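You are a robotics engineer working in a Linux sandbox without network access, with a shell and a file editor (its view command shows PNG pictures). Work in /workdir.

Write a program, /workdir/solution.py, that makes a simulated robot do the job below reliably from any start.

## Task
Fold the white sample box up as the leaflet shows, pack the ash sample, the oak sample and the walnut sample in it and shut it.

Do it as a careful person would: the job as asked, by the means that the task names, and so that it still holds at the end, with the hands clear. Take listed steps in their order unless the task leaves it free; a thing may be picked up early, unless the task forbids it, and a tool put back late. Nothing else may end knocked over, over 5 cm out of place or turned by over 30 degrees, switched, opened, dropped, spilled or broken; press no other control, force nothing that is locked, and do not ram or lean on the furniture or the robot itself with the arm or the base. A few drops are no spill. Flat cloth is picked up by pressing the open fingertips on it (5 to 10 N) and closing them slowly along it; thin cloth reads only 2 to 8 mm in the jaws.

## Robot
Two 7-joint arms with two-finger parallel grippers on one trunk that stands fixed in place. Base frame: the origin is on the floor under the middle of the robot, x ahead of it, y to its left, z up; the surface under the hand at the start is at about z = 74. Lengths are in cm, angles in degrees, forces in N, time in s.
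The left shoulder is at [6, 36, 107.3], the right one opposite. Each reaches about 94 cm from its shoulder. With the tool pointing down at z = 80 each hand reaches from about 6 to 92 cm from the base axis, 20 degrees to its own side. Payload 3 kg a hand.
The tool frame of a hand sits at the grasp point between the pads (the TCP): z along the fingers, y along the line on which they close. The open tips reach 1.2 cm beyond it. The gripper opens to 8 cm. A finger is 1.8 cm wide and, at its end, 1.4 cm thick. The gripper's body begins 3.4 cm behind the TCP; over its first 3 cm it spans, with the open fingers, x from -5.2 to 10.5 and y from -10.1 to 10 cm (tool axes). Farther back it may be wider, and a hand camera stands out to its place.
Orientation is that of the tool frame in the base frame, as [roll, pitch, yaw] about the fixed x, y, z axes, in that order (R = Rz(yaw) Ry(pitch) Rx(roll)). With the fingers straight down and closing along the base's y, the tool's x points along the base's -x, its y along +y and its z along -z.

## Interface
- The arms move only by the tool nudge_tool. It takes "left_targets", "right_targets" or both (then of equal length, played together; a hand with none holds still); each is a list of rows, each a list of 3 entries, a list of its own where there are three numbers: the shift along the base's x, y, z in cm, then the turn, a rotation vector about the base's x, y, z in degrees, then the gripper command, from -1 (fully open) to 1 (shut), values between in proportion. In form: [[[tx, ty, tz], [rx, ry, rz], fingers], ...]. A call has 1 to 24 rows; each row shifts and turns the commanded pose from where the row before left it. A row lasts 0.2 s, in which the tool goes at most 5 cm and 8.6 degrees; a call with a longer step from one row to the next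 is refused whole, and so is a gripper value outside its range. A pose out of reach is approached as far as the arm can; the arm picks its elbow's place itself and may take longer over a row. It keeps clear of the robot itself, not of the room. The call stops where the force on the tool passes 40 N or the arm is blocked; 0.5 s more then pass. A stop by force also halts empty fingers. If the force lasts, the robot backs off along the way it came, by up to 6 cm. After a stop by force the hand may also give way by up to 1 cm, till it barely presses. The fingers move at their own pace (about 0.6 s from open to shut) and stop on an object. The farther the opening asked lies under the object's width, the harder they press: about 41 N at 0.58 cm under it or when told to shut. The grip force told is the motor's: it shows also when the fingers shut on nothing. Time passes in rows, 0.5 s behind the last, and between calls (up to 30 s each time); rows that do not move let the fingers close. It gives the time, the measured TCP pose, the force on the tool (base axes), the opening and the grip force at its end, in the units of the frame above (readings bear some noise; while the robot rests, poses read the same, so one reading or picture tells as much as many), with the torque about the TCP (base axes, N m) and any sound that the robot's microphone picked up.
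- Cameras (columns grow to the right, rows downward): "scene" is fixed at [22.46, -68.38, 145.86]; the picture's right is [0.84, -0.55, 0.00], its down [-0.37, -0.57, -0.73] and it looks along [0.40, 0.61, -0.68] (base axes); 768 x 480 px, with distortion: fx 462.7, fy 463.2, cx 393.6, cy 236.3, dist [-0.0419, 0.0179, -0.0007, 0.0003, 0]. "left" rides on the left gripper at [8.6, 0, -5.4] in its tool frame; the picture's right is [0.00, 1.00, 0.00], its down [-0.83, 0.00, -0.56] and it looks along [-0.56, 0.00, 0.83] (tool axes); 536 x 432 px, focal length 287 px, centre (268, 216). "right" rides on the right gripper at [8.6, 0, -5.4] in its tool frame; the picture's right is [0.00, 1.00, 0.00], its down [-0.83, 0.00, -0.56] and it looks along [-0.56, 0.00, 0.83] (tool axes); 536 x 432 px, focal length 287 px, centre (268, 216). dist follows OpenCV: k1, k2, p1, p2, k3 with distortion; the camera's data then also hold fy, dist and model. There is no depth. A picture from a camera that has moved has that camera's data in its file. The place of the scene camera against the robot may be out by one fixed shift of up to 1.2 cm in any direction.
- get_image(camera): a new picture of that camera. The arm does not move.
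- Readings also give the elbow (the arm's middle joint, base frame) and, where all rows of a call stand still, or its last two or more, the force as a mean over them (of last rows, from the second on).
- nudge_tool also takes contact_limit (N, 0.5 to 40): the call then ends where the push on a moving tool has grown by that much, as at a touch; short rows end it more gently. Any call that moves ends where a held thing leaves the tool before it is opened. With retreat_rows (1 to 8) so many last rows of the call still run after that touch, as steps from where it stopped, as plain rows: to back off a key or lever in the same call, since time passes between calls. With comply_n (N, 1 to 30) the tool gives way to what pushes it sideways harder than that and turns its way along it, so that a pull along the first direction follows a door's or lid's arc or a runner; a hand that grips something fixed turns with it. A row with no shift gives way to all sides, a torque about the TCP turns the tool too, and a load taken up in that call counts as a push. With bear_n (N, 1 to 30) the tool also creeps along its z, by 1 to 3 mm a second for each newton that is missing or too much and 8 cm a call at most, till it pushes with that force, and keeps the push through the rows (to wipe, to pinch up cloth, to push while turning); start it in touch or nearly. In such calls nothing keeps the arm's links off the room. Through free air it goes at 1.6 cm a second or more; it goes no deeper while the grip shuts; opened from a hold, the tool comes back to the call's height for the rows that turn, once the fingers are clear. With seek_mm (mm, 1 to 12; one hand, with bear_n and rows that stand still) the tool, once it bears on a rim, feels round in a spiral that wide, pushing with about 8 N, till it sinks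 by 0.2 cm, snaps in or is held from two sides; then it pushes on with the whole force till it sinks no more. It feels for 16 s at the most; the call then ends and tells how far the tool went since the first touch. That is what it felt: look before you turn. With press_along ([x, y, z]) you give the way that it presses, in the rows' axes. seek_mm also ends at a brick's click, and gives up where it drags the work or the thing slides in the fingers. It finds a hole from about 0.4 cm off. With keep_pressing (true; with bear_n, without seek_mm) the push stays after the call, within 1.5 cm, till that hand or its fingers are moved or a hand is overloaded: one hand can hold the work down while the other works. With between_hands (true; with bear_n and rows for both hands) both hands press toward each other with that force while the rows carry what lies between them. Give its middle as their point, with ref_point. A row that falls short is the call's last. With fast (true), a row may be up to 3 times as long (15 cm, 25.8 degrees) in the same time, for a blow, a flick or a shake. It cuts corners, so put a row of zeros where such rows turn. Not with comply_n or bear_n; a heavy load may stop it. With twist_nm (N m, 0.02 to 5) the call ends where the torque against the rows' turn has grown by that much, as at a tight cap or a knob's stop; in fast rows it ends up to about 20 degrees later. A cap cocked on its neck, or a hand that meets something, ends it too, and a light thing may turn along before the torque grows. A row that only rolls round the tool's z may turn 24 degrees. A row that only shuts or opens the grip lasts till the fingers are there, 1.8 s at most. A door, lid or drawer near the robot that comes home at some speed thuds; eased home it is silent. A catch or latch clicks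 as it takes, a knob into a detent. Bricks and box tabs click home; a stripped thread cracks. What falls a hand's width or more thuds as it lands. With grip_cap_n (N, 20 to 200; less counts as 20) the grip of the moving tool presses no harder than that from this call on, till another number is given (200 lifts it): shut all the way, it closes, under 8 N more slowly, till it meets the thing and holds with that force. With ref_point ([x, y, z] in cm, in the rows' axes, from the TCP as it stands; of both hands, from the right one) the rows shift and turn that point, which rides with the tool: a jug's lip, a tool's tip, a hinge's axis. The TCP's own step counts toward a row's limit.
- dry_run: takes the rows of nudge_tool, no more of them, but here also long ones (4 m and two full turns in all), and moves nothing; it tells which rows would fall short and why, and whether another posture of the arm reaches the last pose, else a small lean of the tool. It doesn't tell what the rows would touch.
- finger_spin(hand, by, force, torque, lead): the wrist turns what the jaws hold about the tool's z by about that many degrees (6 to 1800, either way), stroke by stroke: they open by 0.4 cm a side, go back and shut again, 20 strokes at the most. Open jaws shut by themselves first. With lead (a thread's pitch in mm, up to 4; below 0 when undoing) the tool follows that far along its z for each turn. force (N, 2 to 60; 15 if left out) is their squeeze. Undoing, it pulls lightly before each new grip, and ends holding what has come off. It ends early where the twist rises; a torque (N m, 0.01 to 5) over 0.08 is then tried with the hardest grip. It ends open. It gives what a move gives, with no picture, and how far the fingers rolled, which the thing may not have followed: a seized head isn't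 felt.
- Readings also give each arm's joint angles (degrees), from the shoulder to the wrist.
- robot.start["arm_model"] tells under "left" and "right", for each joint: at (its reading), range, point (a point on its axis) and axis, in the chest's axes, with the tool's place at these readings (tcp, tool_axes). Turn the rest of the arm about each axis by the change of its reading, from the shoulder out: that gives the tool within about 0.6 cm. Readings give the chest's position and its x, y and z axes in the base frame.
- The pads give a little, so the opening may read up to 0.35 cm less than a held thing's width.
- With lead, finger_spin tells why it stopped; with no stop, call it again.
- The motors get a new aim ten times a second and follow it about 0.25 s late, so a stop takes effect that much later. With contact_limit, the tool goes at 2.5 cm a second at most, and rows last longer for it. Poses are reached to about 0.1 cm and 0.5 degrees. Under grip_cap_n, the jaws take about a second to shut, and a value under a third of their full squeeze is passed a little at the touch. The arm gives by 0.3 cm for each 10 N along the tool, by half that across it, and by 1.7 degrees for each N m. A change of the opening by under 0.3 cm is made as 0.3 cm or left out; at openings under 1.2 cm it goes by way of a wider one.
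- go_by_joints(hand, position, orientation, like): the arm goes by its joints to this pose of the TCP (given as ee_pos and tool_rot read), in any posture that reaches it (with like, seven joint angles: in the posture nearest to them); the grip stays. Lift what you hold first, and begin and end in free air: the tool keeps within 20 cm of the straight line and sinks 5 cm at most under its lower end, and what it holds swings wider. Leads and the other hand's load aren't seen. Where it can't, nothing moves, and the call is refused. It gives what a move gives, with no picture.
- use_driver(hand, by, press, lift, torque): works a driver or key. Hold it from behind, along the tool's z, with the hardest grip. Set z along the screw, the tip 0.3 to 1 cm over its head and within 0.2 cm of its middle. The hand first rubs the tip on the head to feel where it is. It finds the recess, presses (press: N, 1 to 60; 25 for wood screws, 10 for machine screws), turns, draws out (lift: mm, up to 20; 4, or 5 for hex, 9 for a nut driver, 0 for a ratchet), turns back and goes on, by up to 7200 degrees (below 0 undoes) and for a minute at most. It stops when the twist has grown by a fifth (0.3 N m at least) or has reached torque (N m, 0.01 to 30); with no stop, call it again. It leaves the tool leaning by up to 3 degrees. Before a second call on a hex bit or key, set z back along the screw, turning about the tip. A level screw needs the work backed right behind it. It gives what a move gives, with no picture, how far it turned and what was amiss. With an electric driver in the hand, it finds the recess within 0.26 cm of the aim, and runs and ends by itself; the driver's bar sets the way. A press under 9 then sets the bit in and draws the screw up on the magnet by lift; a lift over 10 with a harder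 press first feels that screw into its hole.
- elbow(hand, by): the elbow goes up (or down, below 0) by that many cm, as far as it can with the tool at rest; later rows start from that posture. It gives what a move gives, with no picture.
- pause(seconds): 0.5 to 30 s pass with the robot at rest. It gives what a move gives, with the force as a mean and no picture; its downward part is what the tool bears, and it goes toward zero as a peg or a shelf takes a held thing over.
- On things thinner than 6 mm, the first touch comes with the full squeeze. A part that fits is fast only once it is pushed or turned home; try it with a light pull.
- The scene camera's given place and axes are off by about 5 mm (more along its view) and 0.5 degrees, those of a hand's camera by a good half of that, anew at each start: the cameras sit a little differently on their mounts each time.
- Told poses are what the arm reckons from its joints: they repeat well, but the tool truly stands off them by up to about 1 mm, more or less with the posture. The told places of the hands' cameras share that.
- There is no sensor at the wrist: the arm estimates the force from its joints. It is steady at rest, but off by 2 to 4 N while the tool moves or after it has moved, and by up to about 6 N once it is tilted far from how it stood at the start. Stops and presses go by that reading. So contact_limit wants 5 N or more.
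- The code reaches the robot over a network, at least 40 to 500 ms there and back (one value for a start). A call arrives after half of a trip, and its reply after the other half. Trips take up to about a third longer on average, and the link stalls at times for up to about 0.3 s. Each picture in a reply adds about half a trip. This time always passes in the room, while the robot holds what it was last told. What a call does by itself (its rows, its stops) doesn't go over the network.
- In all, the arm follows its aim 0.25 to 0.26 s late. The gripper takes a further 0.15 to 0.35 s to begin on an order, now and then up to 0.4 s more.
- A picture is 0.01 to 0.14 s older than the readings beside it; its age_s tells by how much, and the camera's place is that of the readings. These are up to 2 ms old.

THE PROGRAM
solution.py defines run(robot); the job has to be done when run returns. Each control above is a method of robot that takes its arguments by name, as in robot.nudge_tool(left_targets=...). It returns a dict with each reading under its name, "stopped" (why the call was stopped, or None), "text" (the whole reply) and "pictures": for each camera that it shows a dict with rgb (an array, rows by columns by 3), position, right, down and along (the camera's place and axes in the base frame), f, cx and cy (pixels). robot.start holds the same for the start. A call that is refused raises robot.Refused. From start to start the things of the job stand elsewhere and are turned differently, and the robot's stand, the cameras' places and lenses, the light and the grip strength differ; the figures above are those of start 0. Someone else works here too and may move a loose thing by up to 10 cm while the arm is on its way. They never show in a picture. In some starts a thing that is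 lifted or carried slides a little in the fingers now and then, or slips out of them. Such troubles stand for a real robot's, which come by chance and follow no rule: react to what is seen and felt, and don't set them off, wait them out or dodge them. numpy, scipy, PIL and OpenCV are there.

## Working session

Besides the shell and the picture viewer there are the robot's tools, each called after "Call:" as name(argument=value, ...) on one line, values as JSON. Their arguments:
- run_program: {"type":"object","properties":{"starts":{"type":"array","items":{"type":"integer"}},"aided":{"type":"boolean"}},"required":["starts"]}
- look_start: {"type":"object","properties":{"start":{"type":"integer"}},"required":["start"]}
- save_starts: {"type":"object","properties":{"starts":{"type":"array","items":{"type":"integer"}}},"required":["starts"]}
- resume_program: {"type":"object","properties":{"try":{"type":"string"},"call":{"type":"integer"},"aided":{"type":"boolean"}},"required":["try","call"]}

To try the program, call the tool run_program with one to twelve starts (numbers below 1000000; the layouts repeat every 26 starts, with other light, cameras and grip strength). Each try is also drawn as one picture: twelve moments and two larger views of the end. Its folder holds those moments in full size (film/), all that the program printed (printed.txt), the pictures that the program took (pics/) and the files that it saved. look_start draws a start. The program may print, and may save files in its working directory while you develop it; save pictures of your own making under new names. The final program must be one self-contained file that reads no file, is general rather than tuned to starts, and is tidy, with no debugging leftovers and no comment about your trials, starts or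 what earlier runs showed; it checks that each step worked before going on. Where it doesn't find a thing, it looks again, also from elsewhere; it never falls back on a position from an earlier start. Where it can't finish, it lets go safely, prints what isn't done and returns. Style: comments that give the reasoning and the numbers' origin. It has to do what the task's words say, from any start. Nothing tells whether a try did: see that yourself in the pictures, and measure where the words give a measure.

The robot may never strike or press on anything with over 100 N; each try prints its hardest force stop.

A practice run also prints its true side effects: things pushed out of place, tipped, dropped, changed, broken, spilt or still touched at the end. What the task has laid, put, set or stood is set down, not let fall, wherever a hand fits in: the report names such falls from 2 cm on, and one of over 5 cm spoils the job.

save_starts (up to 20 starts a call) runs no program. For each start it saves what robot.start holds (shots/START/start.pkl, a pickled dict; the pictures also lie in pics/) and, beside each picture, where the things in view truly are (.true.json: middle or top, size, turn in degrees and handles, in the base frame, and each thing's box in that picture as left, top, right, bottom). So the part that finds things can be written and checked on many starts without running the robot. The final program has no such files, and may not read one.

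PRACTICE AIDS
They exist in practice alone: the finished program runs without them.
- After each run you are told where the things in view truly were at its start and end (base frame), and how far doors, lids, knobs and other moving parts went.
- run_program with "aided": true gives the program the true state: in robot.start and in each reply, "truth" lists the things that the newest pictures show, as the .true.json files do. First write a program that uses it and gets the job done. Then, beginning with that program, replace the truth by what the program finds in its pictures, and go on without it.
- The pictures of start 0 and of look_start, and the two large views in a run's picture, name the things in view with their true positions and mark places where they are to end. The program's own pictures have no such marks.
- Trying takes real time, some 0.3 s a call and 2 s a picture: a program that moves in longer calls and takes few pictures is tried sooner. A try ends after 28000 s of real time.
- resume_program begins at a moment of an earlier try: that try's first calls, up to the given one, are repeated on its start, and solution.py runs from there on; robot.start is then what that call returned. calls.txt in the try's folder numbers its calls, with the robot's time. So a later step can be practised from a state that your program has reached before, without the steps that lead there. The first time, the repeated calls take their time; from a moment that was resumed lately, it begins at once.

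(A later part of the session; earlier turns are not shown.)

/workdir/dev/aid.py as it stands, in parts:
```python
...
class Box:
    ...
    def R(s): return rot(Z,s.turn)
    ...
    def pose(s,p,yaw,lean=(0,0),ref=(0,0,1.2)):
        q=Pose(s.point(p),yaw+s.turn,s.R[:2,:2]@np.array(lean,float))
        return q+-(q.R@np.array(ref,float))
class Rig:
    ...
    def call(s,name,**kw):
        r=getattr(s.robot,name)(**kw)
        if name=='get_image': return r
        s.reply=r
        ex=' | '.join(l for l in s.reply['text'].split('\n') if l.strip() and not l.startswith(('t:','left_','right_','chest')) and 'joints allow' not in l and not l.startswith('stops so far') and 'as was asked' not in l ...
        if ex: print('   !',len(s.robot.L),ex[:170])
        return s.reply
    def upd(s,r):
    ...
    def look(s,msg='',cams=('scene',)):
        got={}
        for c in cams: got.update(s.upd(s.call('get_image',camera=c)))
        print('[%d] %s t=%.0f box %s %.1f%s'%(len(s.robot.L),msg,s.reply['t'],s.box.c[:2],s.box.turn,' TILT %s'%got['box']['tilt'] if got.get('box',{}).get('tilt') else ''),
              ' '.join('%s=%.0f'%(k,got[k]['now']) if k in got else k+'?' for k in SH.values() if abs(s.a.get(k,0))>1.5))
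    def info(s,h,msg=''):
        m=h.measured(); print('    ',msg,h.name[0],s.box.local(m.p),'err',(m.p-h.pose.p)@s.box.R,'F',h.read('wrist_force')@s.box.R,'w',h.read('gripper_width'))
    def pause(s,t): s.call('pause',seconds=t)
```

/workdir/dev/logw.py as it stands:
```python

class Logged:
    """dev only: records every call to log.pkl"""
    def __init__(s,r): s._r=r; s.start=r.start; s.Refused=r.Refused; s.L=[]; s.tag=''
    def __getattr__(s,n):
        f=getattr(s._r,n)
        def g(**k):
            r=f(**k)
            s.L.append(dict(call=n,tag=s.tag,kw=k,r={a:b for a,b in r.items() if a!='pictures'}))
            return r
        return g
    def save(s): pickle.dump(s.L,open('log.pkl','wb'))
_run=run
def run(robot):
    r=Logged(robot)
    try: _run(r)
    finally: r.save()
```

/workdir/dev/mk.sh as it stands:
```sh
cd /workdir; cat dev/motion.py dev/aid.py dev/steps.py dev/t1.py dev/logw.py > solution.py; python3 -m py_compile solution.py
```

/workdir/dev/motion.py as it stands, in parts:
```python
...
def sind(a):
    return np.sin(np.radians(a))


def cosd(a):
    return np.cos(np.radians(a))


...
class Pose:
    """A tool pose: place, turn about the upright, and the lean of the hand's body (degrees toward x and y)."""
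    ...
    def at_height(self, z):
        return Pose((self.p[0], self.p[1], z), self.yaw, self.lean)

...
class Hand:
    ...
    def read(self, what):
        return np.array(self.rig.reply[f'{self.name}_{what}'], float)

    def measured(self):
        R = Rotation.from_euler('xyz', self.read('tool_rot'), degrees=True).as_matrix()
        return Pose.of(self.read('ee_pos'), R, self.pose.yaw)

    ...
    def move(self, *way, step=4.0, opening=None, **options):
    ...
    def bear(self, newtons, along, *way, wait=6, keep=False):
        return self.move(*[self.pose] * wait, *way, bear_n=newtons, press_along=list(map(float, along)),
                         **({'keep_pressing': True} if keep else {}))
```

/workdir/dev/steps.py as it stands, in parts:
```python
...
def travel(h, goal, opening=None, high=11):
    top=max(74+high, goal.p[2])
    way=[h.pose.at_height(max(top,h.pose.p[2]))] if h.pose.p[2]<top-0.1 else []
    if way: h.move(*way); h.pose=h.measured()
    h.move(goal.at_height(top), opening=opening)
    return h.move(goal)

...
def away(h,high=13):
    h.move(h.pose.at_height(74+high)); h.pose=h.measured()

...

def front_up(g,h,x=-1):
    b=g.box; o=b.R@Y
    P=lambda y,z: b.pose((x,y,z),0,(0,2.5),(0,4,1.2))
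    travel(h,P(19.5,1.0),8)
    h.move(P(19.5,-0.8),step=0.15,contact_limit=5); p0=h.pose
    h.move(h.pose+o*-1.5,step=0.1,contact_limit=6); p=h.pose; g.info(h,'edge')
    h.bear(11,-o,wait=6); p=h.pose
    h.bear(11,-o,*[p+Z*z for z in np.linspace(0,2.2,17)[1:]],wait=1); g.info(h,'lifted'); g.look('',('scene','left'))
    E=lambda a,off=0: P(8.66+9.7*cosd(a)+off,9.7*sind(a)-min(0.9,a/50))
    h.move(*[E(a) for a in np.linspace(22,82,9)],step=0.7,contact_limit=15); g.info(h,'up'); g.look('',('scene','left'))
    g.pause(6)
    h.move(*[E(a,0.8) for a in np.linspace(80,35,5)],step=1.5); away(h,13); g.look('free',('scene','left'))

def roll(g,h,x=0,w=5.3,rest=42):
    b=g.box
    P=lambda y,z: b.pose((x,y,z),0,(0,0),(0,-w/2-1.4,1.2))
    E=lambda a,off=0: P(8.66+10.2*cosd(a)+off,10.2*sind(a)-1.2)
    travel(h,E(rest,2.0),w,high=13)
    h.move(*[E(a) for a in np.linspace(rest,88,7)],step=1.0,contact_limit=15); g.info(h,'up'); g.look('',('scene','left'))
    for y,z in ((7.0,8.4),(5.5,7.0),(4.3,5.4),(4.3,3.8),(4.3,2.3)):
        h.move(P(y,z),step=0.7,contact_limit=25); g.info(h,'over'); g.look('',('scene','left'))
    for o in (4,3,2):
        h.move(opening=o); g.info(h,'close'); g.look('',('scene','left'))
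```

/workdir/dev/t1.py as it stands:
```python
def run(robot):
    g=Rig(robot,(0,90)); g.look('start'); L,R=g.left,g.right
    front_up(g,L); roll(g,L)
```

```bash
cd /workdir
python3 - <<'E'
s=open('dev/steps.py').read()
a=s.index('def front_up('); b=s.index('def roll(')
s=s[:a]+'''def prise(g,h,start,o,L,push,check):
    """start: pose with the pad 0.6 off the edge at table level"""
    for k in range(4):
        h.move(start+Z*0.7); h.pose=h.measured()
        h.move(start+Z*-0.8,step=0.15,contact_limit=5); idle=h.read('wrist_force')@o
        h.move(h.pose+o*-1.6,step=0.1,contact_limit=6)
        h.bear(push,-o,wait=5); p=h.pose
        h.bear(push,-o,*[p+(Z*z-o*(L-math.sqrt(L*L-z*z))) for z in check*np.linspace(0,1,24)[1:]**1.3],wait=1)
        felt=h.read('wrist_force')@o-idle; g.info(h,'prise %.1f'%felt)
        if felt>push*0.45: return True
        h.move(start.at_height(h.pose.p[2])); g.look('slipped')
    return False

def front_up(g,h,x=-1):
    b=g.box; o=b.R@Y
    P=lambda y,z: b.pose((x,y,z),0,(0,2.5),(0,4,1.2))
    travel(h,P(19.5,0.7),8)
    if not prise(g,h,P(19.5,0),o,10.2,11,3.6): raise RuntimeError
    g.look('',('scene','left'))
    E=lambda a,off=0: P(8.66+9.5*cosd(a)+off,9.5*sind(a)-min(0.9,a/50))
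    h.move(*[E(a) for a in np.linspace(35,82,7)],step=0.7,contact_limit=15); g.info(h,'up'); g.look('',('scene','left'))
    g.pause(6)
    h.move(*[E(a,0.8) for a in np.linspace(80,35,5)],step=1.5); away(h,13); g.look('free',('scene','left'))
    if g.a['FW']<10: raise RuntimeError

'''+s[b:]
open('dev/steps.py','w').write(s)
E
sh dev/mk.sh
```

```text
(no output)
```

Call:
resume_program(try="022_start10", call=125, aided=true)

```text
start 10: the program crashed; ended at 271 s after 25 calls; force stops 0; side effects: sample box right side is still touched; picture: runs/025_start10/film.png
truly, at the start (base frame, cm): white sample box middle [52.4, -2.3, 74.1], turned 164.0 degrees; ash sample middle [82.0, 19.7, 74.8], turned 18.0 degrees; white sample box inside top [52.3, -2.4, 74.3], turned 164.0 degrees; oak sample middle [59.0, 27.0, 74.8], turned -86.0 degrees; walnut sample middle [70.5, 22.2, 74.8], turned -104.0 degrees; white sample box back wall middle [49.3, -12.9, 74.1], turned to -0.0 degrees (shut 90.0, open 0.0); white sample box right back ear middle [38.2, -9.7, 74.1], turned to 0.0 degrees (shut 90.0, open 0.0); white sample box right side middle [41.2, 1.0, 74.1], turned to -0.0 degrees (shut 90.0, open 0.0); white sample box left back ear middle [60.4, -16.1, 74.1], turned to 0.0 degrees (shut 90.0, open 0.0); white sample box left side middle [63.5, -5.5, 74.1], turned to 0.0 degrees (shut 90.0, open 0.0); white sample box lid middle [46.3, -23.1, 74.1], turned to -0.0 degrees (shut 90.0, open 0.0); white sample box front wall middle [55.5, 8.4, 74.1], turned to -0.0 degrees (shut 90.0, open 0.0); white sample box right lid wing middle [36.1, -20.5, 74.1], turned to 0.0 degrees (shut 90.0, open 0.0); white sample box right front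 ear middle [44.4, 11.8, 74.1], turned to -0.0 degrees (shut 90.0, open 0.0); white sample box wall top middle [56.3, 11.1, 74.1], turned to -0.0 degrees (shut 90.0, open 0.0); white sample box left lid wing middle [56.4, -26.4, 74.1], turned to 0.0 degrees (shut 90.0, open 0.0)
truly, at the end (base frame, cm): white sample box middle [49.5, -4.8, 74.2], turned 179.0 degrees; ash sample middle [82.0, 19.7, 74.8], turned 18.0 degrees; white sample box inside top [49.5, -5.0, 74.3], turned 179.0 degrees; oak sample middle [59.0, 27.0, 74.8], turned -86.0 degrees; walnut sample middle [70.5, 22.2, 74.8], turned -104.0 degrees; white sample box right back ear middle [43.0, -13.2, 76.6], turned to 85.6 degrees (shut 90.0, open 0.0); white sample box right side middle [40.4, -4.6, 76.6], turned to 89.9 degrees (shut 90.0, open 0.0); white sample box back wall middle [49.3, -15.9, 74.2], turned to -0.3 degrees (shut 90.0, open 0.0); white sample box right front ear middle [43.5, 3.8, 76.6], turned to 86.2 degrees (shut 90.0, open 0.0); white sample box wall top middle [49.8, 9.1, 74.2], turned to -0.3 degrees (shut 90.0, open 0.0); white sample box front wall middle [49.7, 6.3, 74.2], turned to 0.5 degrees (shut 90.0, open 0.0); white sample box inner wall middle [49.8, 11.8, 74.2], turned to -0.4 degrees (shut 90.0, open 0.0); white sample box left front ear middle [56.5, 3.6, 77.1], turned to 86.0 degrees (shut 90.0, open 0.0); white sample box left back ear middle [56.3, -13.4, 77.1], turned to 87.1 degrees (shut 90.0, open 0.0); white sample box lid middle [49.1, -26.5, 74.2], turned to 0.2 degrees (shut 90.0, open 0.0); white sample box left side middle [59.2, -5.0, 76.6], turned to 78.6 degrees (shut 90.0, open 0.0)
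truly, parts that move: white sample box back wall turns from 90 (shut) to 0 (open) degrees: -0 at the start, -0.6 to -0 on the way, -0.3 at the end; white sample box right back ear turns from 90 (shut) to 0 (open) degrees: 0 at the start, 0 to 85.6 on the way, 85.6 at the end; white sample box right side turns from 90 (shut) to 0 (open) degrees: -0 at the start, -0 to 90.3 on the way, 89.9 at the end; white sample box left back ear turns from 90 (shut) to 0 (open) degrees: 0 at the start, 0 to 87.2 on the way, 87.1 at the end; white sample box left side turns from 90 (shut) to 0 (open) degrees: 0 at the start, 0 to 78.6 on the way, 78.6 at the end; white sample box lid turns from 90 (shut) to 0 (open) degrees: -0 at the start, -0 to 0.2 on the way, 0.2 at the end; white sample box front wall turns from 90 (shut) to 0 (open) degrees: -0 at the start, -0 to 10.9 on the way, 0.5 at the end; white sample box right lid wing turns from 90 (shut) to 0 (open) degrees: 0 at the start, 0 to 0 on the way, 0 at the end
[1] start t=226 box [49.52 -4.28] -0.6 LS=79 RS=90 LFE=86 RFE=86 LBE=87 RBE=86
     prise 0.5 l [-0.95 13.16  4.99] err [0. 0. 0.] F [-0.81  1.19  0.4 ] w 7.95
[10] slipped t=242 box [49.55 -4.6 ] -0.8 LS=79 RS=90 LFE=86 RFE=86 LBE=87 RBE=86
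     prise 6.5 l [-0.87 13.42  5.14] err [0. 0. 0.] F [1.29 8.12 1.5 ] w 8.01
[17]  t=256 box [49.55 -5.25] -1.6 LS=79 RS=90 LFE=86 RFE=86 LBE=87 RBE=86 FW=11 WT=12 IW=11
     up l [-1.17  5.78  9.79] err [-0.17 -0.26 -0.09] F [0.35 1.71 1.2 ] w 7.95
[20]  t=260 box [49.55 -4.83] -1.1 LS=79 RS=90 LFE=86 RFE=86 LBE=87 RBE=86
[25] free t=271 box [49.55 -4.8 ] -1.1 LS=79 RS=90 LFE=86 RFE=86 LBE=87 RBE=86
Traceback (most recent call last):
  File "solution.py", line 333, in run
    try: _run(r)
         ~~~~^^^
  File "solution.py", line 317, in run
    front_up(g,L); roll(g,L)
    ~~~~~~~~^^^^^
  File "solution.py", line 303, in front_up
    if g.a['FW']<10: raise RuntimeError
                     ^^^^^^^^^^^^^^^^^^
RuntimeError
```

```bash
cd /workdir; python3 - <<'E'
s=open('dev/steps.py').read()
a=s.index('def prise('); b=s.index("    g.look('',('scene','left'))\n    E=lambda a,off=0: P(8.66+9.5")
s=s[:a]+'''def prise(g,h,start,o,L,push,high):
    """start: pose with the pad 0.6 off the edge at table level"""
    h.move(start+Z*0.7); h.pose=h.measured()
    h.move(start+Z*-0.8,step=0.15,contact_limit=5); idle=h.read('wrist_force')@o
    h.move(h.pose+o*-2.4,step=0.1,contact_limit=6)
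    h.bear(push,-o,wait=5); p=h.pose
    h.bear(push,-o,*[p+(Z*z-o*(L-math.sqrt(L*L-z*z))) for z in high*np.linspace(0,1,22)[1:]**1.2],wait=1)
    felt=h.read('wrist_force')@o-idle; g.info(h,'prise %.1f'%felt); g.look('',('scene',h.name))
    return felt>push*0.45

def front_up(g,h,x=-1):
    b=g.box; o=b.R@Y
    P=lambda y,z: b.pose((x,y,z),0,(0,2.5),(0,4,1.2))
    travel(h,P(19.5,0.7),8)
    prise(g,h,P(19.5,0),o,5.1,14,3.0); g.pause(3)
    h.move(P(19.5,2.5),step=1); g.look('set',('scene','left'))
    if not prise(g,h,P(19.5,0),o,9,9,3.6): raise RuntimeError
'''+s[b:]
open('dev/steps.py','w').write(s)
E
sh dev/mk.sh
```

```text
(no output)
```

Call:
resume_program(try="022_start10", call=125, aided=true)

```text
start 10: the program crashed; ended at 273 s after 31 calls; force stops 0; side effects: sample box right side is still touched; picture: runs/026_start10/film.png
truly, at the start (base frame, cm): white sample box middle [52.4, -2.3, 74.1], turned 164.0 degrees; ash sample middle [82.0, 19.7, 74.8], turned 18.0 degrees; white sample box inside top [52.3, -2.4, 74.3], turned 164.0 degrees; oak sample middle [59.0, 27.0, 74.8], turned -86.0 degrees; walnut sample middle [70.5, 22.2, 74.8], turned -104.0 degrees; white sample box back wall middle [49.3, -12.9, 74.1], turned to -0.0 degrees (shut 90.0, open 0.0); white sample box right back ear middle [38.2, -9.7, 74.1], turned to 0.0 degrees (shut 90.0, open 0.0); white sample box right side middle [41.2, 1.0, 74.1], turned to -0.0 degrees (shut 90.0, open 0.0); white sample box left back ear middle [60.4, -16.1, 74.1], turned to 0.0 degrees (shut 90.0, open 0.0); white sample box left side middle [63.5, -5.5, 74.1], turned to 0.0 degrees (shut 90.0, open 0.0); white sample box lid middle [46.3, -23.1,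 74.1], turned to -0.0 degrees (shut 90.0, open 0.0); white sample box front wall middle [55.5, 8.4, 74.1], turned to -0.0 degrees (shut 90.0, open 0.0); white sample box right lid wing middle [36.1, -20.5, 74.1], turned to 0.0 degrees (shut 90.0, open 0.0); white sample box right front ear middle [44.4, 11.8, 74.1], turned to -0.0 degrees (shut 90.0, open 0.0); white sample box wall top middle [56.3, 11.1, 74.1], turned to -0.0 degrees (shut 90.0, open 0.0); white sample box left lid wing middle [56.4, -26.4, 74.1], turned to 0.0 degrees (shut 90.0, open 0.0)
truly, at the end (base frame, cm): white sample box middle [49.5, -4.7, 74.2], turned 179.0 degrees; ash sample middle [82.0, 19.7, 74.8], turned 18.0 degrees; white sample box inside top [49.5, -4.9, 74.3], turned 179.0 degrees; oak sample middle [59.0, 27.0, 74.8], turned -86.0 degrees; walnut sample middle [70.5, 22.2, 74.8], turned -104.0 degrees; white sample box right back ear middle [43.0, -13.2, 76.6], turned to 85.6 degrees (shut 90.0, open 0.0); white sample box right side middle [40.4, -4.6, 76.6], turned to 89.8 degrees (shut 90.0, open 0.0); white sample box back wall middle [49.4, -15.8, 74.2], turned to -0.2 degrees (shut 90.0, open 0.0); white sample box right front ear middle [43.4, 3.9, 76.6], turned to 86.2 degrees (shut 90.0, open 0.0); white sample box wall top middle [49.7, 9.2, 74.2], turned to -0.4 degrees (shut 90.0, open 0.0); white sample box front wall middle [49.7, 6.4, 74.2], turned to 0.4 degrees (shut 90.0, open 0.0); white sample box inner wall middle [49.8, 11.9, 74.2], turned to -0.3 degrees (shut 90.0, open 0.0); white sample box left front ear middle [56.4, 3.7, 77.1], turned to 86.0 degrees (shut 90.0, open 0.0); white sample box left back ear middle [56.4, -13.3, 77.1], turned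 to 87.1 degrees (shut 90.0, open 0.0); white sample box lid middle [49.2, -26.4, 74.2], turned to 0.1 degrees (shut 90.0, open 0.0); white sample box left side middle [59.2, -4.9, 76.6], turned to 78.6 degrees (shut 90.0, open 0.0)
truly, parts that move: white sample box back wall turns from 90 (shut) to 0 (open) degrees: -0 at the start, -0.6 to -0 on the way, -0.2 at the end; white sample box right back ear turns from 90 (shut) to 0 (open) degrees: 0 at the start, 0 to 85.6 on the way, 85.6 at the end; white sample box right side turns from 90 (shut) to 0 (open) degrees: -0 at the start, -0 to 90.5 on the way, 89.8 at the end; white sample box left back ear turns from 90 (shut) to 0 (open) degrees: 0 at the start, 0 to 87.2 on the way, 87.1 at the end; white sample box left side turns from 90 (shut) to 0 (open) degrees: 0 at the start, 0 to 78.6 on the way, 78.6 at the end; white sample box lid turns from 90 (shut) to 0 (open) degrees: -0 at the start, -0 to 0.2 on the way, 0.1 at the end; white sample box front wall turns from 90 (shut) to 0 (open) degrees: -0 at the start, -0.1 to 11.8 on the way, 0.4 at the end; white sample box right lid wing turns from 90 (shut) to 0 (open) degrees: 0 at the start, 0 to 0 on the way, 0 at the end
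[1] start t=226 box [49.52 -4.28] -0.6 LS=79 RS=90 LFE=86 RFE=86 LBE=87 RBE=86
     prise 11.8 l [-0.8  13.33  4.5 ] err [0. 0. 0.] F [ 2.46 12.63  3.1 ] w 8.01
[10]  t=241 box [49.53 -5.18] -1.3 LS=79 RS=90 LFE=86 RFE=86 LBE=87 RBE=86 FW=6 WT=14 IW=13
[14] set t=246 box [49.55 -4.55] -1.0 LS=79 RS=90 LFE=86 RFE=86 LBE=87 RBE=86
     prise 7.0 l [-0.94 13.65  5.09] err [0. 0. 0.] F [ 1.89  6.83 -0.1 ] w 8.01
[21]  t=258 box [49.55 -5.05] -1.6 LS=79 RS=90 LFE=86 RFE=86 LBE=87 RBE=86 FW=12 WT=10 IW=9
[23]  t=258 box [49.55 -5.05] -1.6 LS=79 RS=90 LFE=86 RFE=86 LBE=87 RBE=86 FW=12 WT=10 IW=9
     up l [-1.13  5.79  9.82] err [-0.13 -0.25 -0.06] F [0.8  0.12 0.8 ] w 7.95
[26]  t=262 box [49.55 -4.75] -1.0 LS=79 RS=90 LFE=86 RFE=86 LBE=87 RBE=86
[31] free t=273 box [49.55 -4.75] -1.0 LS=79 RS=90 LFE=86 RFE=86 LBE=87 RBE=86
Traceback (most recent call last):
  File "solution.py", line 332, in run
    try: _run(r)
         ~~~~^^^
  File "solution.py", line 316, in run
    front_up(g,L); roll(g,L)
    ~~~~~~~~^^^^^
  File "solution.py", line 302, in front_up
    if g.a['FW']<10: raise RuntimeError
                     ^^^^^^^^^^^^^^^^^^
RuntimeError
```

```bash
cd /workdir; python3 - <<'E'
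s=open('dev/steps.py').read()
a=s.index("    prise(g,h,P(19.5,0),o,5.1"); b=s.index("    g.pause(6)\n    h.move(*[E(a,0.8)")
s=s[:a]+'''    prise(g,h,P(19.5,0),o,5.3,15,4.0); g.pause(3)
    h.move(P(19.5,3),step=1); g.look('set',('scene','left'))
    if g.a['WT']+g.a['IW']<5: raise RuntimeError
    h.move(P(19.5,0.35)); h.pose=h.measured()
    E=lambda a,off=0: P(8.66+9.6*cosd(a)+off,9.6*sind(a)-0.9)
    h.move(E(8,0.2),*[E(a) for a in np.linspace(18,82,8)],step=0.6,contact_limit=18); g.info(h,'up'); g.look('',('scene','left'))
'''+s[b:]
open('dev/steps.py','w').write(s)
E
sh dev/mk.sh
```

```text
(no output)
```

Call:
resume_program(try="022_start10", call=125, aided=true)

```text
start 10: the program crashed; ended at 246 s after 14 calls; force stops 0; side effects: sample box right side is still touched; picture: runs/027_start10/film.png
truly, at the start (base frame, cm): white sample box middle [52.4, -2.3, 74.1], turned 164.0 degrees; ash sample middle [82.0, 19.7, 74.8], turned 18.0 degrees; white sample box inside top [52.3, -2.4, 74.3], turned 164.0 degrees; oak sample middle [59.0, 27.0, 74.8], turned -86.0 degrees; walnut sample middle [70.5, 22.2, 74.8], turned -104.0 degrees; white sample box back wall middle [49.3, -12.9, 74.1], turned to -0.0 degrees (shut 90.0, open 0.0); white sample box right back ear middle [38.2, -9.7, 74.1], turned to 0.0 degrees (shut 90.0, open 0.0); white sample box right side middle [41.2, 1.0, 74.1], turned to -0.0 degrees (shut 90.0, open 0.0); white sample box left back ear middle [60.4, -16.1, 74.1], turned to 0.0 degrees (shut 90.0, open 0.0); white sample box left side middle [63.5, -5.5, 74.1], turned to 0.0 degrees (shut 90.0, open 0.0); white sample box lid middle [46.3, -23.1, 74.1], turned to -0.0 degrees (shut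 90.0, open 0.0); white sample box front wall middle [55.5, 8.4, 74.1], turned to -0.0 degrees (shut 90.0, open 0.0); white sample box right lid wing middle [36.1, -20.5, 74.1], turned to 0.0 degrees (shut 90.0, open 0.0); white sample box right front ear middle [44.4, 11.8, 74.1], turned to -0.0 degrees (shut 90.0, open 0.0); white sample box wall top middle [56.3, 11.1, 74.1], turned to -0.0 degrees (shut 90.0, open 0.0); white sample box left lid wing middle [56.4, -26.4, 74.1], turned to 0.0 degrees (shut 90.0, open 0.0)
truly, at the end (base frame, cm): white sample box middle [49.5, -4.6, 74.2], turned 179.0 degrees; ash sample middle [82.0, 19.7, 74.8], turned 18.0 degrees; oak sample middle [59.0, 27.0, 74.8], turned -86.0 degrees; walnut sample middle [70.5, 22.2, 74.8], turned -104.0 degrees; white sample box right back ear middle [43.0, -13.0, 76.6], turned to 85.6 degrees (shut 90.0, open 0.0); white sample box inner wall middle [49.8, 12.1, 74.3], turned to -1.1 degrees (shut 90.0, open 0.0); white sample box wall top middle [49.7, 9.3, 74.2], turned to 3.7 degrees (shut 90.0, open 0.0); white sample box right side middle [40.4, -4.5, 76.6], turned to 89.9 degrees (shut 90.0, open 0.0); white sample box front wall middle [49.7, 6.5, 74.2], turned to 0.3 degrees (shut 90.0, open 0.0); white sample box right front ear middle [43.4, 4.0, 76.6], turned to 86.2 degrees (shut 90.0, open 0.0); white sample box left front ear middle [56.4, 3.8, 77.1], turned to 86.1 degrees (shut 90.0, open 0.0); white sample box back wall middle [49.4, -15.7, 74.2], turned to -0.2 degrees (shut 90.0, open 0.0); white sample box left back ear middle [56.4, -13.1, 77.1], turned to 87.2 degrees (shut 90.0, open 0.0); white sample box left side middle [59.2, -4.7, 76.6], turned to 78.6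 degrees (shut 90.0, open 0.0); white sample box lid middle [49.2, -26.3, 74.2], turned to 0.1 degrees (shut 90.0, open 0.0); white sample box left lid wing middle [59.8, -26.8, 74.2], turned to 0.1 degrees (shut 90.0, open 0.0)
truly, parts that move: white sample box back wall turns from 90 (shut) to 0 (open) degrees: -0 at the start, -0.5 to -0 on the way, -0.2 at the end; white sample box right back ear turns from 90 (shut) to 0 (open) degrees: 0 at the start, 0 to 85.6 on the way, 85.6 at the end; white sample box right side turns from 90 (shut) to 0 (open) degrees: -0 at the start, -0 to 90.4 on the way, 89.9 at the end; white sample box left back ear turns from 90 (shut) to 0 (open) degrees: 0 at the start, 0 to 87.2 on the way, 87.2 at the end; white sample box left side turns from 90 (shut) to 0 (open) degrees: 0 at the start, 0 to 78.6 on the way, 78.6 at the end; white sample box lid turns from 90 (shut) to 0 (open) degrees: -0 at the start, -0 to 0.1 on the way, 0.1 at the end; white sample box front wall turns from 90 (shut) to 0 (open) degrees: -0 at the start, -0 to 0.3 on the way, 0.3 at the end; white sample box right lid wing turns from 90 (shut) to 0 (open) degrees: 0 at the start, 0 to 0 on the way, 0 at the end
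[1] start t=226 box [49.52 -4.28] -0.6 LS=79 RS=90 LFE=86 RFE=86 LBE=87 RBE=86
     prise 1.4 l [-0.89 12.03  5.42] err [0. 0. 0.] F [-1.42  2.08  1.3 ] w 7.95
[10]  t=241 box [49.52 -4.57] -0.6 LS=79 RS=90 LFE=86 RFE=86 LBE=87 RBE=86 WT=4
[14] set t=246 box [49.55 -4.57] -0.8 LS=79 RS=90 LFE=86 RFE=86 LBE=87 RBE=86 WT=4
Traceback (most recent call last):
  File "solution.py", line 332, in run
    try: _run(r)
         ~~~~^^^
  File "solution.py", line 316, in run
    front_up(g,L); roll(g,L)
    ~~~~~~~~^^^^^
  File "solution.py", line 296, in front_up
    if g.a['WT']+g.a['IW']<5: raise RuntimeError
                              ^^^^^^^^^^^^^^^^^^
RuntimeError
```

```bash
cd /workdir; python3 - <<'E'
s=open('dev/steps.py').read()
a=s.index("    prise(g,h,P(19.5,0),o,5.3"); b=s.index("    g.pause(6)\n    h.move(*[E(a,0.8)")
s=s[:a]+'''    if first: prise(g,h,P(19.5,0),o,5.3,15,4.0); h.move(P(19.5,3),step=1); g.look('set',('scene','left'))
    if not prise(g,h,P(19.5,0),o,8,9,4.0): raise RuntimeError
    E=lambda a,off=0: P(8.66+9.6*cosd(a)+off,9.6*sind(a)-0.9)
    h.move(*[E(a) for a in np.linspace(38,82,6)],step=0.6,contact_limit=18); g.info(h,'up'); g.look('',('scene','left'))
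'''+s[b:]
s=s.replace("def front_up(g,h,x=-1):","def front_up(g,h,x=-1,first=True):")
open('dev/steps.py','w').write(s)
E
sed -i 's/front_up(g,L);/front_up(g,L,first=False);/' dev/t1.py; sh dev/mk.sh
```

```text
(no output)
```

Call:
resume_program(try="027_start10", call=137, aided=true)

```text
start 10: the program ran to its end; ended at 295 s after 48 calls; force stops 0; side effects: sample box front is still touched; sample box inner is still touched; sample box right side is still touched; picture: runs/028_start10/film.png
truly, at the start (base frame, cm): white sample box middle [52.4, -2.3, 74.1], turned 164.0 degrees; ash sample middle [82.0, 19.7, 74.8], turned 18.0 degrees; white sample box inside top [52.3, -2.4, 74.3], turned 164.0 degrees; oak sample middle [59.0, 27.0, 74.8], turned -86.0 degrees; walnut sample middle [70.5, 22.2, 74.8], turned -104.0 degrees; white sample box back wall middle [49.3, -12.9, 74.1], turned to -0.0 degrees (shut 90.0, open 0.0); white sample box right back ear middle [38.2, -9.7, 74.1], turned to 0.0 degrees (shut 90.0, open 0.0); white sample box right side middle [41.2, 1.0, 74.1], turned to -0.0 degrees (shut 90.0, open 0.0); white sample box left back ear middle [60.4, -16.1, 74.1], turned to 0.0 degrees (shut 90.0, open 0.0); white sample box left side middle [63.5, -5.5, 74.1], turned to 0.0 degrees (shut 90.0, open 0.0); white sample box lid middle [46.3, -23.1, 74.1], turned to -0.0 degrees (shut 90.0, open 0.0); white sample box front wall middle [55.5, 8.4, 74.1], turned to -0.0 degrees (shut 90.0, open 0.0); white sample box right lid wing middle [36.1, -20.5, 74.1], turned to 0.0 degrees (shut 90.0, open 0.0); white sample box right front ear middle [44.4, 11.8, 74.1], turned to -0.0 degrees (shut 90.0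, open 0.0); white sample box wall top middle [56.3, 11.1, 74.1], turned to -0.0 degrees (shut 90.0, open 0.0); white sample box left lid wing middle [56.4, -26.4, 74.1], turned to 0.0 degrees (shut 90.0, open 0.0)
truly, at the end (base frame, cm): white sample box middle [49.5, -4.5, 74.2], turned 180.0 degrees; ash sample middle [82.0, 19.7, 74.8], turned 18.0 degrees; white sample box inside top [49.5, -4.7, 74.3], turned 180.0 degrees; oak sample middle [59.0, 27.0, 74.8], turned -86.0 degrees; walnut sample middle [70.5, 22.2, 74.8], turned -104.0 degrees; white sample box inner wall middle [49.5, 2.6, 76.7], turned to 60.1 degrees (shut 90.0, open 0.0); white sample box front wall middle [49.5, 4.2, 76.6], turned to 89.7 degrees (shut 90.0, open 0.0); white sample box wall top middle [49.5, 3.8, 79.0], turned to 97.4 degrees (shut 90.0, open 0.0); white sample box right back ear middle [43.0, -13.0, 76.6], turned to 85.5 degrees (shut 90.0, open 0.0); white sample box right side middle [40.3, -4.5, 76.6], turned to 90.0 degrees (shut 90.0, open 0.0); white sample box right front ear middle [43.3, 3.9, 76.6], turned to 89.6 degrees (shut 90.0, open 0.0); white sample box back wall middle [49.4, -15.6, 74.2], turned to -0.0 degrees (shut 90.0, open 0.0); white sample box left side middle [58.6, -4.5, 76.6], turned to 90.4 degrees (shut 90.0, open 0.0); white sample box left back ear middle [55.8, -13.0, 76.6], turned to 87.1 degrees (shut 90.0, open 0.0); white sample box lid middle [49.4, -26.2, 74.2], turned to 0.0 degrees (shut 90.0, open 0.0); white sample box left lid wing middle [60.0, -26.6, 74.2], turned to 0.1 degrees (shut 90.0, open 0.0)
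truly, parts that move: white sample box back wall turns from 90 (shut) to 0 (open) degrees: -0 at the start, -0.5 to -0 on the way, -0 at the end; white sample box right back ear turns from 90 (shut) to 0 (open) degrees: 0 at the start, 0 to 85.6 on the way, 85.5 at the end; white sample box right side turns from 90 (shut) to 0 (open) degrees: -0 at the start, -0 to 90.4 on the way, 90 at the end; white sample box left back ear turns from 90 (shut) to 0 (open) degrees: 0 at the start, 0 to 87.2 on the way, 87.1 at the end; white sample box left side turns from 90 (shut) to 0 (open) degrees: 0 at the start, 0 to 91.6 on the way, 90.4 at the end; white sample box lid turns from 90 (shut) to 0 (open) degrees: -0 at the start, -0 to 0.2 on the way, 0 at the end; white sample box front wall turns from 90 (shut) to 0 (open) degrees: -0 at the start, -0 to 90.5 on the way, 89.7 at the end; white sample box right lid wing turns from 90 (shut) to 0 (open) degrees: 0 at the start, 0 to 0 on the way, 0 at the end
[1] start t=246 box [49.55 -4.57] -0.8 LS=79 RS=90 LFE=86 RFE=86 LBE=87 RBE=86 WT=4
     prise 7.1 l [-0.8  13.23  5.51] err [0. 0. 0.] F [2.51 6.24 0.6 ] w 8.01
[11]  t=261 box [49.55 -5.05] -1.6 LS=79 RS=90 LFE=86 RFE=86 LBE=87 RBE=86 FW=12 WT=18 IW=11
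     up l [-1.08  5.87  9.98] err [-0.08 -0.18  0.  ] F [1.11 3.23 2.6 ] w 7.98
[14]  t=266 box [49.57 -4.88] -1.3 LS=79 RS=90 LFE=86 RFE=87 LBE=87 RBE=86 FW=52 WT=53 IW=12
[19] free t=276 box [49.55 -4.78] -1.1 LS=79 RS=90 LFE=86 RFE=86 LBE=87 RBE=86 FW=27 WT=29 IW=3
     up l [ 0.03 13.09 10.19] err [ 0.03  0.02 -0.  ] F [ 1.43  3.63 -0.5 ] w 5.25
[24]  t=283 box [49.57 -4.83] -1.3 LS=79 RS=90 LFE=86 RFE=88 LBE=87 RBE=86 FW=67 WT=40 IW=6
     over l [-0.01 11.03  9.63] err [-0.01 -0.02  0.03] F [-0.57  2.99  1.1 ] w 5.25
[27]  t=285 box [49.57 -4.85] -1.5 LS=79 RS=90 LFE=86 RFE=89 LBE=87 RBE=86 FW=76 WT=47 IW=8
     over l [-0.03  9.47  8.33] err [-0.03 -0.08  0.13] F [-0.52  0.59  4.3 ] w 5.25
[30]  t=286 box [49.57 -4.85] -1.5 LS=80 RS=90 LFE=92 RFE=89 LBE=87 RBE=86 FW=81 WT=61 IW=12
     over l [-0.01  8.25  6.81] err [-0.01 -0.1   0.21] F [-0.75  1.88  4.7 ] w 5.28
[33]  t=288 box [49.6  -4.85] -1.5 LS=85 RS=90 LFE=106 RFE=90 LBE=87 RBE=86 FW=90 WT=73 IW=13
     over l [0.02 8.16 5.4 ] err [ 0.02 -0.19  0.4 ] F [-0.56  2.39  9.8 ] w 5.25
[36]  t=290 box [49.62 -4.83] -1.3 LS=92 RS=90 LFE=98 RFE=90 LBE=87 RBE=86 FW=90 WT=94 IW=16
     over l [-0.04  8.14  3.75] err [-0.04 -0.21  0.25] F [ 0.62 -0.99  4.  ] w 5.28
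[39]  t=291 box [49.55 -4.75] -1.0 LS=90 RS=90 LFE=92 RFE=90 LBE=87 RBE=86 FW=90 WT=98 IW=38
     close l [0.03 8.04 3.65] err [-0.09 -0.23  0.15] F [-0.27 -1.9   3.3 ] w 4.02
[42]  t=292 box [49.48 -4.57] -0.6 LS=90 RS=90 LFE=90 RFE=90 LBE=87 RBE=86 FW=90 WT=98 IW=44
     close l [0.17 7.82 3.68] err [-0.08 -0.28  0.18] F [-0.57 -2.91  3.2 ] w 3.06
[45]  t=294 box [49.45 -4.5 ] -0.2 LS=90 RS=90 LFE=90 RFE=90 LBE=87 RBE=86 FW=90 WT=98 IW=49
     close l [0.3  7.81 3.57] err [-0.04 -0.21  0.07] F [-0.09 -1.9   1.5 ] w 2.04
[48]  t=295 box [49.45 -4.5 ] -0.2 LS=90 RS=90 LFE=90 RFE=90 LBE=87 RBE=86 FW=90 WT=97 IW=60
```

```bash
cd /workdir
cat > dev/t1.py <<'E'
def run(robot):
    g=Rig(robot,(0,90)); g.look('start'); L,R=g.left,g.right
    R.move(opening=3); away(R,14)
    for o in (1.5,1.0,0):
        L.move(opening=o); g.info(L,'close'); g.look('',('scene','left'))
    g.pause(2); L.move(opening=4); g.look('',('scene','left')); away(L,16); g.look('',('scene','left','right'))
    g.pause(10); g.look('',('scene',))
E
sh dev/mk.sh
```

```text
(no output)
```

Call:
resume_program(try="028_start10", call=183, aided=true)

```text
start 10: the program ran to its end; ended at 318 s after 22 calls; force stops 0; side effects: none; picture: runs/029_start10/film.png
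truly, at the start (base frame, cm): white sample box middle [52.4, -2.3, 74.1], turned 164.0 degrees; ash sample middle [82.0, 19.7, 74.8], turned 18.0 degrees; white sample box inside top [52.3, -2.4, 74.3], turned 164.0 degrees; oak sample middle [59.0, 27.0, 74.8], turned -86.0 degrees; walnut sample middle [70.5, 22.2, 74.8], turned -104.0 degrees; white sample box back wall middle [49.3, -12.9, 74.1], turned to -0.0 degrees (shut 90.0, open 0.0); white sample box right back ear middle [38.2, -9.7, 74.1], turned to 0.0 degrees (shut 90.0, open 0.0); white sample box right side middle [41.2, 1.0, 74.1], turned to -0.0 degrees (shut 90.0, open 0.0); white sample box left back ear middle [60.4, -16.1, 74.1], turned to 0.0 degrees (shut 90.0, open 0.0); white sample box left side middle [63.5, -5.5, 74.1], turned to 0.0 degrees (shut 90.0, open 0.0); white sample box lid middle [46.3, -23.1, 74.1], turned to -0.0 degrees (shut 90.0, open 0.0); white sample box front wall middle [55.5, 8.4, 74.1], turned to -0.0 degrees (shut 90.0, open 0.0); white sample box right lid wing middle [36.1, -20.5, 74.1], turned to 0.0 degrees (shut 90.0, open 0.0); white sample box right front ear middle [44.4, 11.8, 74.1], turned to -0.0 degrees (shut 90.0, open 0.0); white sample box wall top middle [56.3, 11.1, 74.1], turned to -0.0 degrees (shut 90.0, open 0.0); white sample box left lid wing middle [56.4, -26.4, 74.1], turned to 0.0 degrees (shut 90.0, open 0.0)
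truly, at the end (base frame, cm): white sample box middle [49.4, -4.3, 74.2], turned 179.0 degrees; ash sample middle [82.0, 19.7, 74.8], turned 18.0 degrees; white sample box inside top [49.4, -4.5, 74.3], turned 179.0 degrees; oak sample middle [59.0, 27.0, 74.8], turned -86.0 degrees; walnut sample middle [70.5, 22.2, 74.8], turned -104.0 degrees; white sample box inner wall middle [49.6, 5.0, 79.7], turned to 45.1 degrees (shut 90.0, open 0.0); white sample box right back ear middle [42.5, -12.7, 76.9], turned to 85.2 degrees (shut 90.0, open 0.0); white sample box wall top middle [49.7, 7.3, 78.3], turned to 56.6 degrees (shut 90.0, open 0.0); white sample box right side middle [40.0, -4.1, 76.6], turned to 83.7 degrees (shut 90.0, open 0.0); white sample box front wall middle [49.6, 5.9, 76.1], turned to 51.5 degrees (shut 90.0, open 0.0); white sample box left front ear middle [56.1, 4.0, 76.9], turned to 86.3 degrees (shut 90.0, open 0.0); white sample box right front ear middle [43.1, 4.3, 76.9], turned to 86.3 degrees (shut 90.0, open 0.0); white sample box back wall middle [49.2, -15.4, 74.2], turned to -0.0 degrees (shut 90.0, open 0.0); white sample box left side middle [58.9, -4.5, 76.6], turned to 83.0 degrees (shut 90.0, open 0.0); white sample box left back ear middle [55.9, -12.9, 76.9], turned to 86.8 degrees (shut 90.0, open 0.0); white sample box right lid wing middle [38.3, -26.1, 74.2], turned to 0.2 degrees (shut 90.0, open 0.0)
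truly, parts that move: white sample box back wall turns from 90 (shut) to 0 (open) degrees: -0 at the start, -0.5 to 0.2 on the way, -0 at the end; white sample box right back ear turns from 90 (shut) to 0 (open) degrees: 0 at the start, 0 to 85.6 on the way, 85.2 at the end; white sample box right side turns from 90 (shut) to 0 (open) degrees: -0 at the start, -0 to 90.2 on the way, 83.7 at the end; white sample box left back ear turns from 90 (shut) to 0 (open) degrees: 0 at the start, 0 to 87.2 on the way, 86.8 at the end; white sample box left side turns from 90 (shut) to 0 (open) degrees: 0 at the start, 0 to 91.6 on the way, 83 at the end; white sample box lid turns from 90 (shut) to 0 (open) degrees: -0 at the start, -0 to 0.2 on the way, 0 at the end; white sample box front wall turns from 90 (shut) to 0 (open) degrees: -0 at the start, -0 to 90.5 on the way, 51.5 at the end; white sample box right lid wing turns from 90 (shut) to 0 (open) degrees: 0 at the start, 0 to 0.2 on the way, 0.2 at the end
[1] start t=295 box [49.45 -4.5 ] -0.2 LS=90 RS=90 LFE=90 RFE=90 LBE=87 RBE=86 FW=90 WT=98 IW=60
     close l [0.37 8.01 3.64] err [0.09 0.22 0.09] F [0.1 1.4 3.4] w 1.86
[6]  t=299 box [49.42 -4.42] -1.3 LS=90 RS=90 LFE=90 RFE=90 LBE=87 RBE=86 FW=89 WT=93 IW=67
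     close l [0.27 7.92 3.68] err [0.12 0.2  0.13] F [-0.1 -0.   4.6] w 1.71
[9]  t=300 box [49.42 -4.42] -1.3 LS=89 RS=89 LFE=90 RFE=90 LBE=87 RBE=86 FW=90 WT=86 IW=77
     close l [0.27 7.93 3.68] err [0.12 0.21 0.13] F [-0.3   0.09  4.7 ] w 1.68
[12]  t=301 box [49.42 -4.42] -1.3 LS=89 RS=89 LFE=90 RFE=90 LBE=87 RBE=86 FW=90 WT=85 IW=78
[16]  t=305 box [49.45 -4.07] -1.1 LS=88 RS=88 LFE=89 RFE=89 LBE=87 RBE=85 FW=87 WT=76 IW=64
[20]  t=307 box [49.42 -4.33] -1.3 LS=83 RS=84 LFE=86 RFE=86 LBE=87 RBE=85 FW=52 WT=57 IW=45
[22]  t=318 box [49.42 -4.33] -1.3 LS=83 RS=84 LFE=86 RFE=86 LBE=87 RBE=85 FW=52 WT=57 IW=45
```

```bash
cd /workdir; python3 - <<'E'
import cv2,glob,numpy as np
f=sorted(glob.glob('/workdir/runs/029_start10/pics/*left.png')); print([x[-12:] for x in f])
a=[cv2.imread(x) for x in f[-4:]]
cv2.imwrite('/workdir/v/a.png',np.vstack([np.hstack([cv2.resize(a[1][100:432,100:436],None,fx=2,fy=2,interpolation=cv2.INTER_CUBIC),cv2.resize(a[3][50:382,100:436],None,fx=2,fy=2,interpolation=cv2.INTER_CUBIC)])]))
E
```

```text
['227_left.png', '230_left.png', '233_left.png', '237_left.png', '240_left.png']
```

View /workdir/v/a.png

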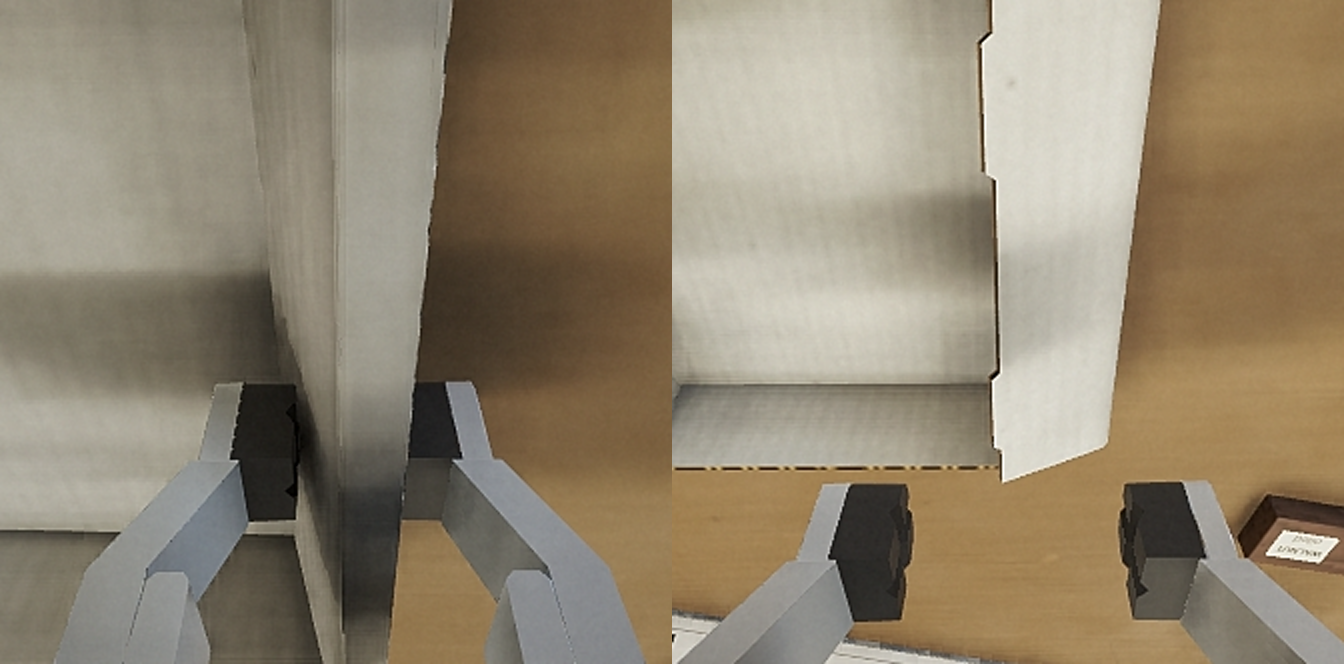

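```bash
cd /workdir; cat > dev/t1.py <<'E'
def run(robot):
    g=Rig(robot,(0,90)); g.look('start'); L,R=g.left,g.right
    R.move(opening=3); away(R,14)
    def st(m):
        g.info(L,m); g.upd(g.call('get_image',camera='left')); print('        ',{k:g.a[k] for k in('FW','WT','IW')},L.read('grasp_force'))
    L.move(L.pose+Z*-1.3,opening=2.3,step=0.3); st('down')
    L.move(opening=0); st('shut')
    p=L.pose
    for a in (4,-4,8,-8,0):
        L.move(Pose(p.p,p.yaw,(0,a)),opening=0); st('tilt %d'%a)
    L.move(opening=4); st('open')
E
sh dev/mk.sh
```

```text
(no output)
```

Call:
resume_program(try="028_start10", call=183, aided=true)

```text
start 10: the program ran to its end; ended at 310 s after 19 calls; force stops 0; side effects: none; picture: runs/030_start10/film.png
truly, at the start (base frame, cm): white sample box middle [52.4, -2.3, 74.1], turned 164.0 degrees; ash sample middle [82.0, 19.7, 74.8], turned 18.0 degrees; white sample box inside top [52.3, -2.4, 74.3], turned 164.0 degrees; oak sample middle [59.0, 27.0, 74.8], turned -86.0 degrees; walnut sample middle [70.5, 22.2, 74.8], turned -104.0 degrees; white sample box back wall middle [49.3, -12.9, 74.1], turned to -0.0 degrees (shut 90.0, open 0.0); white sample box right back ear middle [38.2, -9.7, 74.1], turned to 0.0 degrees (shut 90.0, open 0.0); white sample box right side middle [41.2, 1.0, 74.1], turned to -0.0 degrees (shut 90.0, open 0.0); white sample box left back ear middle [60.4, -16.1, 74.1], turned to 0.0 degrees (shut 90.0, open 0.0); white sample box left side middle [63.5, -5.5, 74.1], turned to 0.0 degrees (shut 90.0, open 0.0); white sample box lid middle [46.3, -23.1, 74.1], turned to -0.0 degrees (shut 90.0, open 0.0); white sample box front wall middle [55.5, 8.4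, 74.1], turned to -0.0 degrees (shut 90.0, open 0.0); white sample box right lid wing middle [36.1, -20.5, 74.1], turned to 0.0 degrees (shut 90.0, open 0.0); white sample box right front ear middle [44.4, 11.8, 74.1], turned to -0.0 degrees (shut 90.0, open 0.0); white sample box wall top middle [56.3, 11.1, 74.1], turned to -0.0 degrees (shut 90.0, open 0.0); white sample box left lid wing middle [56.4, -26.4, 74.1], turned to 0.0 degrees (shut 90.0, open 0.0)
truly, at the end (base frame, cm): white sample box middle [49.3, -4.9, 74.1], turned 178.0 degrees; ash sample middle [82.0, 19.7, 74.8], turned 18.0 degrees; white sample box inside top [49.3, -5.1, 74.3], turned 178.0 degrees; oak sample middle [59.0, 27.0, 74.8], turned -86.0 degrees; walnut sample middle [70.5, 22.2, 74.8], turned -104.0 degrees; white sample box front wall middle [49.6, 3.8, 76.6], turned to 89.5 degrees (shut 90.0, open 0.0); white sample box inner wall middle [49.6, 3.1, 76.8], turned to 99.8 degrees (shut 90.0, open 0.0); white sample box wall top middle [49.6, 3.5, 79.1], turned to 79.2 degrees (shut 90.0, open 0.0); white sample box right front ear middle [43.3, 3.6, 76.7], turned to 89.6 degrees (shut 90.0, open 0.0); white sample box right back ear middle [42.6, -13.3, 76.7], turned to 85.1 degrees (shut 90.0, open 0.0); white sample box left side middle [58.5, -5.1, 76.6], turned to 88.8 degrees (shut 90.0, open 0.0); white sample box right side middle [40.1, -4.6, 76.6], turned to 88.8 degrees (shut 90.0, open 0.0); white sample box back wall middle [49.0, -16.0, 74.1], turned to -0.0 degrees (shut 90.0, open 0.0); white sample box left back ear middle [55.6, -13.5, 76.7], turned to 86.6 degrees (shut 90.0, open 0.0); white sample box lid middle [48.7, -26.6, 74.1], turned to 0.0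 degrees (shut 90.0, open 0.0); white sample box left lid wing middle [59.3, -27.2, 74.2], turned to 0.1 degrees (shut 90.0, open 0.0)
truly, parts that move: white sample box back wall turns from 90 (shut) to 0 (open) degrees: -0 at the start, -2.1 to -0 on the way, -0 at the end; white sample box right back ear turns from 90 (shut) to 0 (open) degrees: 0 at the start, 0 to 85.5 on the way, 85.1 at the end; white sample box right side turns from 90 (shut) to 0 (open) degrees: -0 at the start, -0 to 90 on the way, 88.8 at the end; white sample box left back ear turns from 90 (shut) to 0 (open) degrees: 0 at the start, 0 to 87.1 on the way, 86.6 at the end; white sample box left side turns from 90 (shut) to 0 (open) degrees: 0 at the start, 0 to 90.4 on the way, 88.8 at the end; white sample box lid turns from 90 (shut) to 0 (open) degrees: -0 at the start, -0.9 to -0 on the way, 0 at the end; white sample box front wall turns from 90 (shut) to 0 (open) degrees: -0 at the start, -0 to 90.5 on the way, 89.5 at the end; white sample box right lid wing turns from 90 (shut) to 0 (open) degrees: 0 at the start, 0 to 0 on the way, 0 at the end
[1] start t=295 box [49.45 -4.5 ] -0.2 LS=90 RS=90 RFE=90 LBE=87 RBE=86 FW=90 WT=98 IW=60
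     down l [0.47 8.02 2.88] err [0.19 0.23 0.63] F [-1.11  2.1  16.8 ] w 2.25
         {'FW': 89.2, 'WT': 97.0, 'IW': 61.5} 9.5
     shut l [0.36 7.69 2.87] err [0.21 0.22 0.62] F [-1.09  4.68 16.9 ] w 1.83
         {'FW': 90.5, 'WT': 80.4, 'IW': 84.0} 35.8
     tilt 4 l [0.35 7.95 2.81] err [0.2  0.33 0.56] F [-1.16  8.18 18.  ] w 1.05
         {'FW': 89.7, 'WT': 70.1, 'IW': 106.9} 39.1
     tilt -4 l [0.37 8.13 2.76] err [0.23 0.16 0.51] F [ 2.97  1.66 12.9 ] w 0.93
         {'FW': 90.5, 'WT': 75.9, 'IW': 104.5} 40.9
     tilt 8 l [0.26 8.42 2.77] err [0.16 0.3  0.52] F [ 2.48  5.56 13.1 ] w 0.9
         {'FW': 89.8, 'WT': 74.6, 'IW': 105.7} 40.8
   ! 14 heard: click, click
     tilt -8 l [0.33 8.28 2.69] err [0.16 0.   0.44] F [-1.46 -1.34  9.1 ] w 1.02
         {'FW': 90.5, 'WT': 79.7, 'IW': 100.8} 40.9
     tilt 0 l [0.35 8.35 2.64] err [0.16 0.05 0.39] F [ 0.34 -1.39  9.6 ] w 0.9
         {'FW': 90.0, 'WT': 79.5, 'IW': 100.9} 40.8
     open l [0.32 8.38 2.66] err [0.16 0.13 0.41] F [0.07 1.2  0.7 ] w 4.02
         {'FW': 89.5, 'WT': 79.2, 'IW': 99.8} 0.1
```

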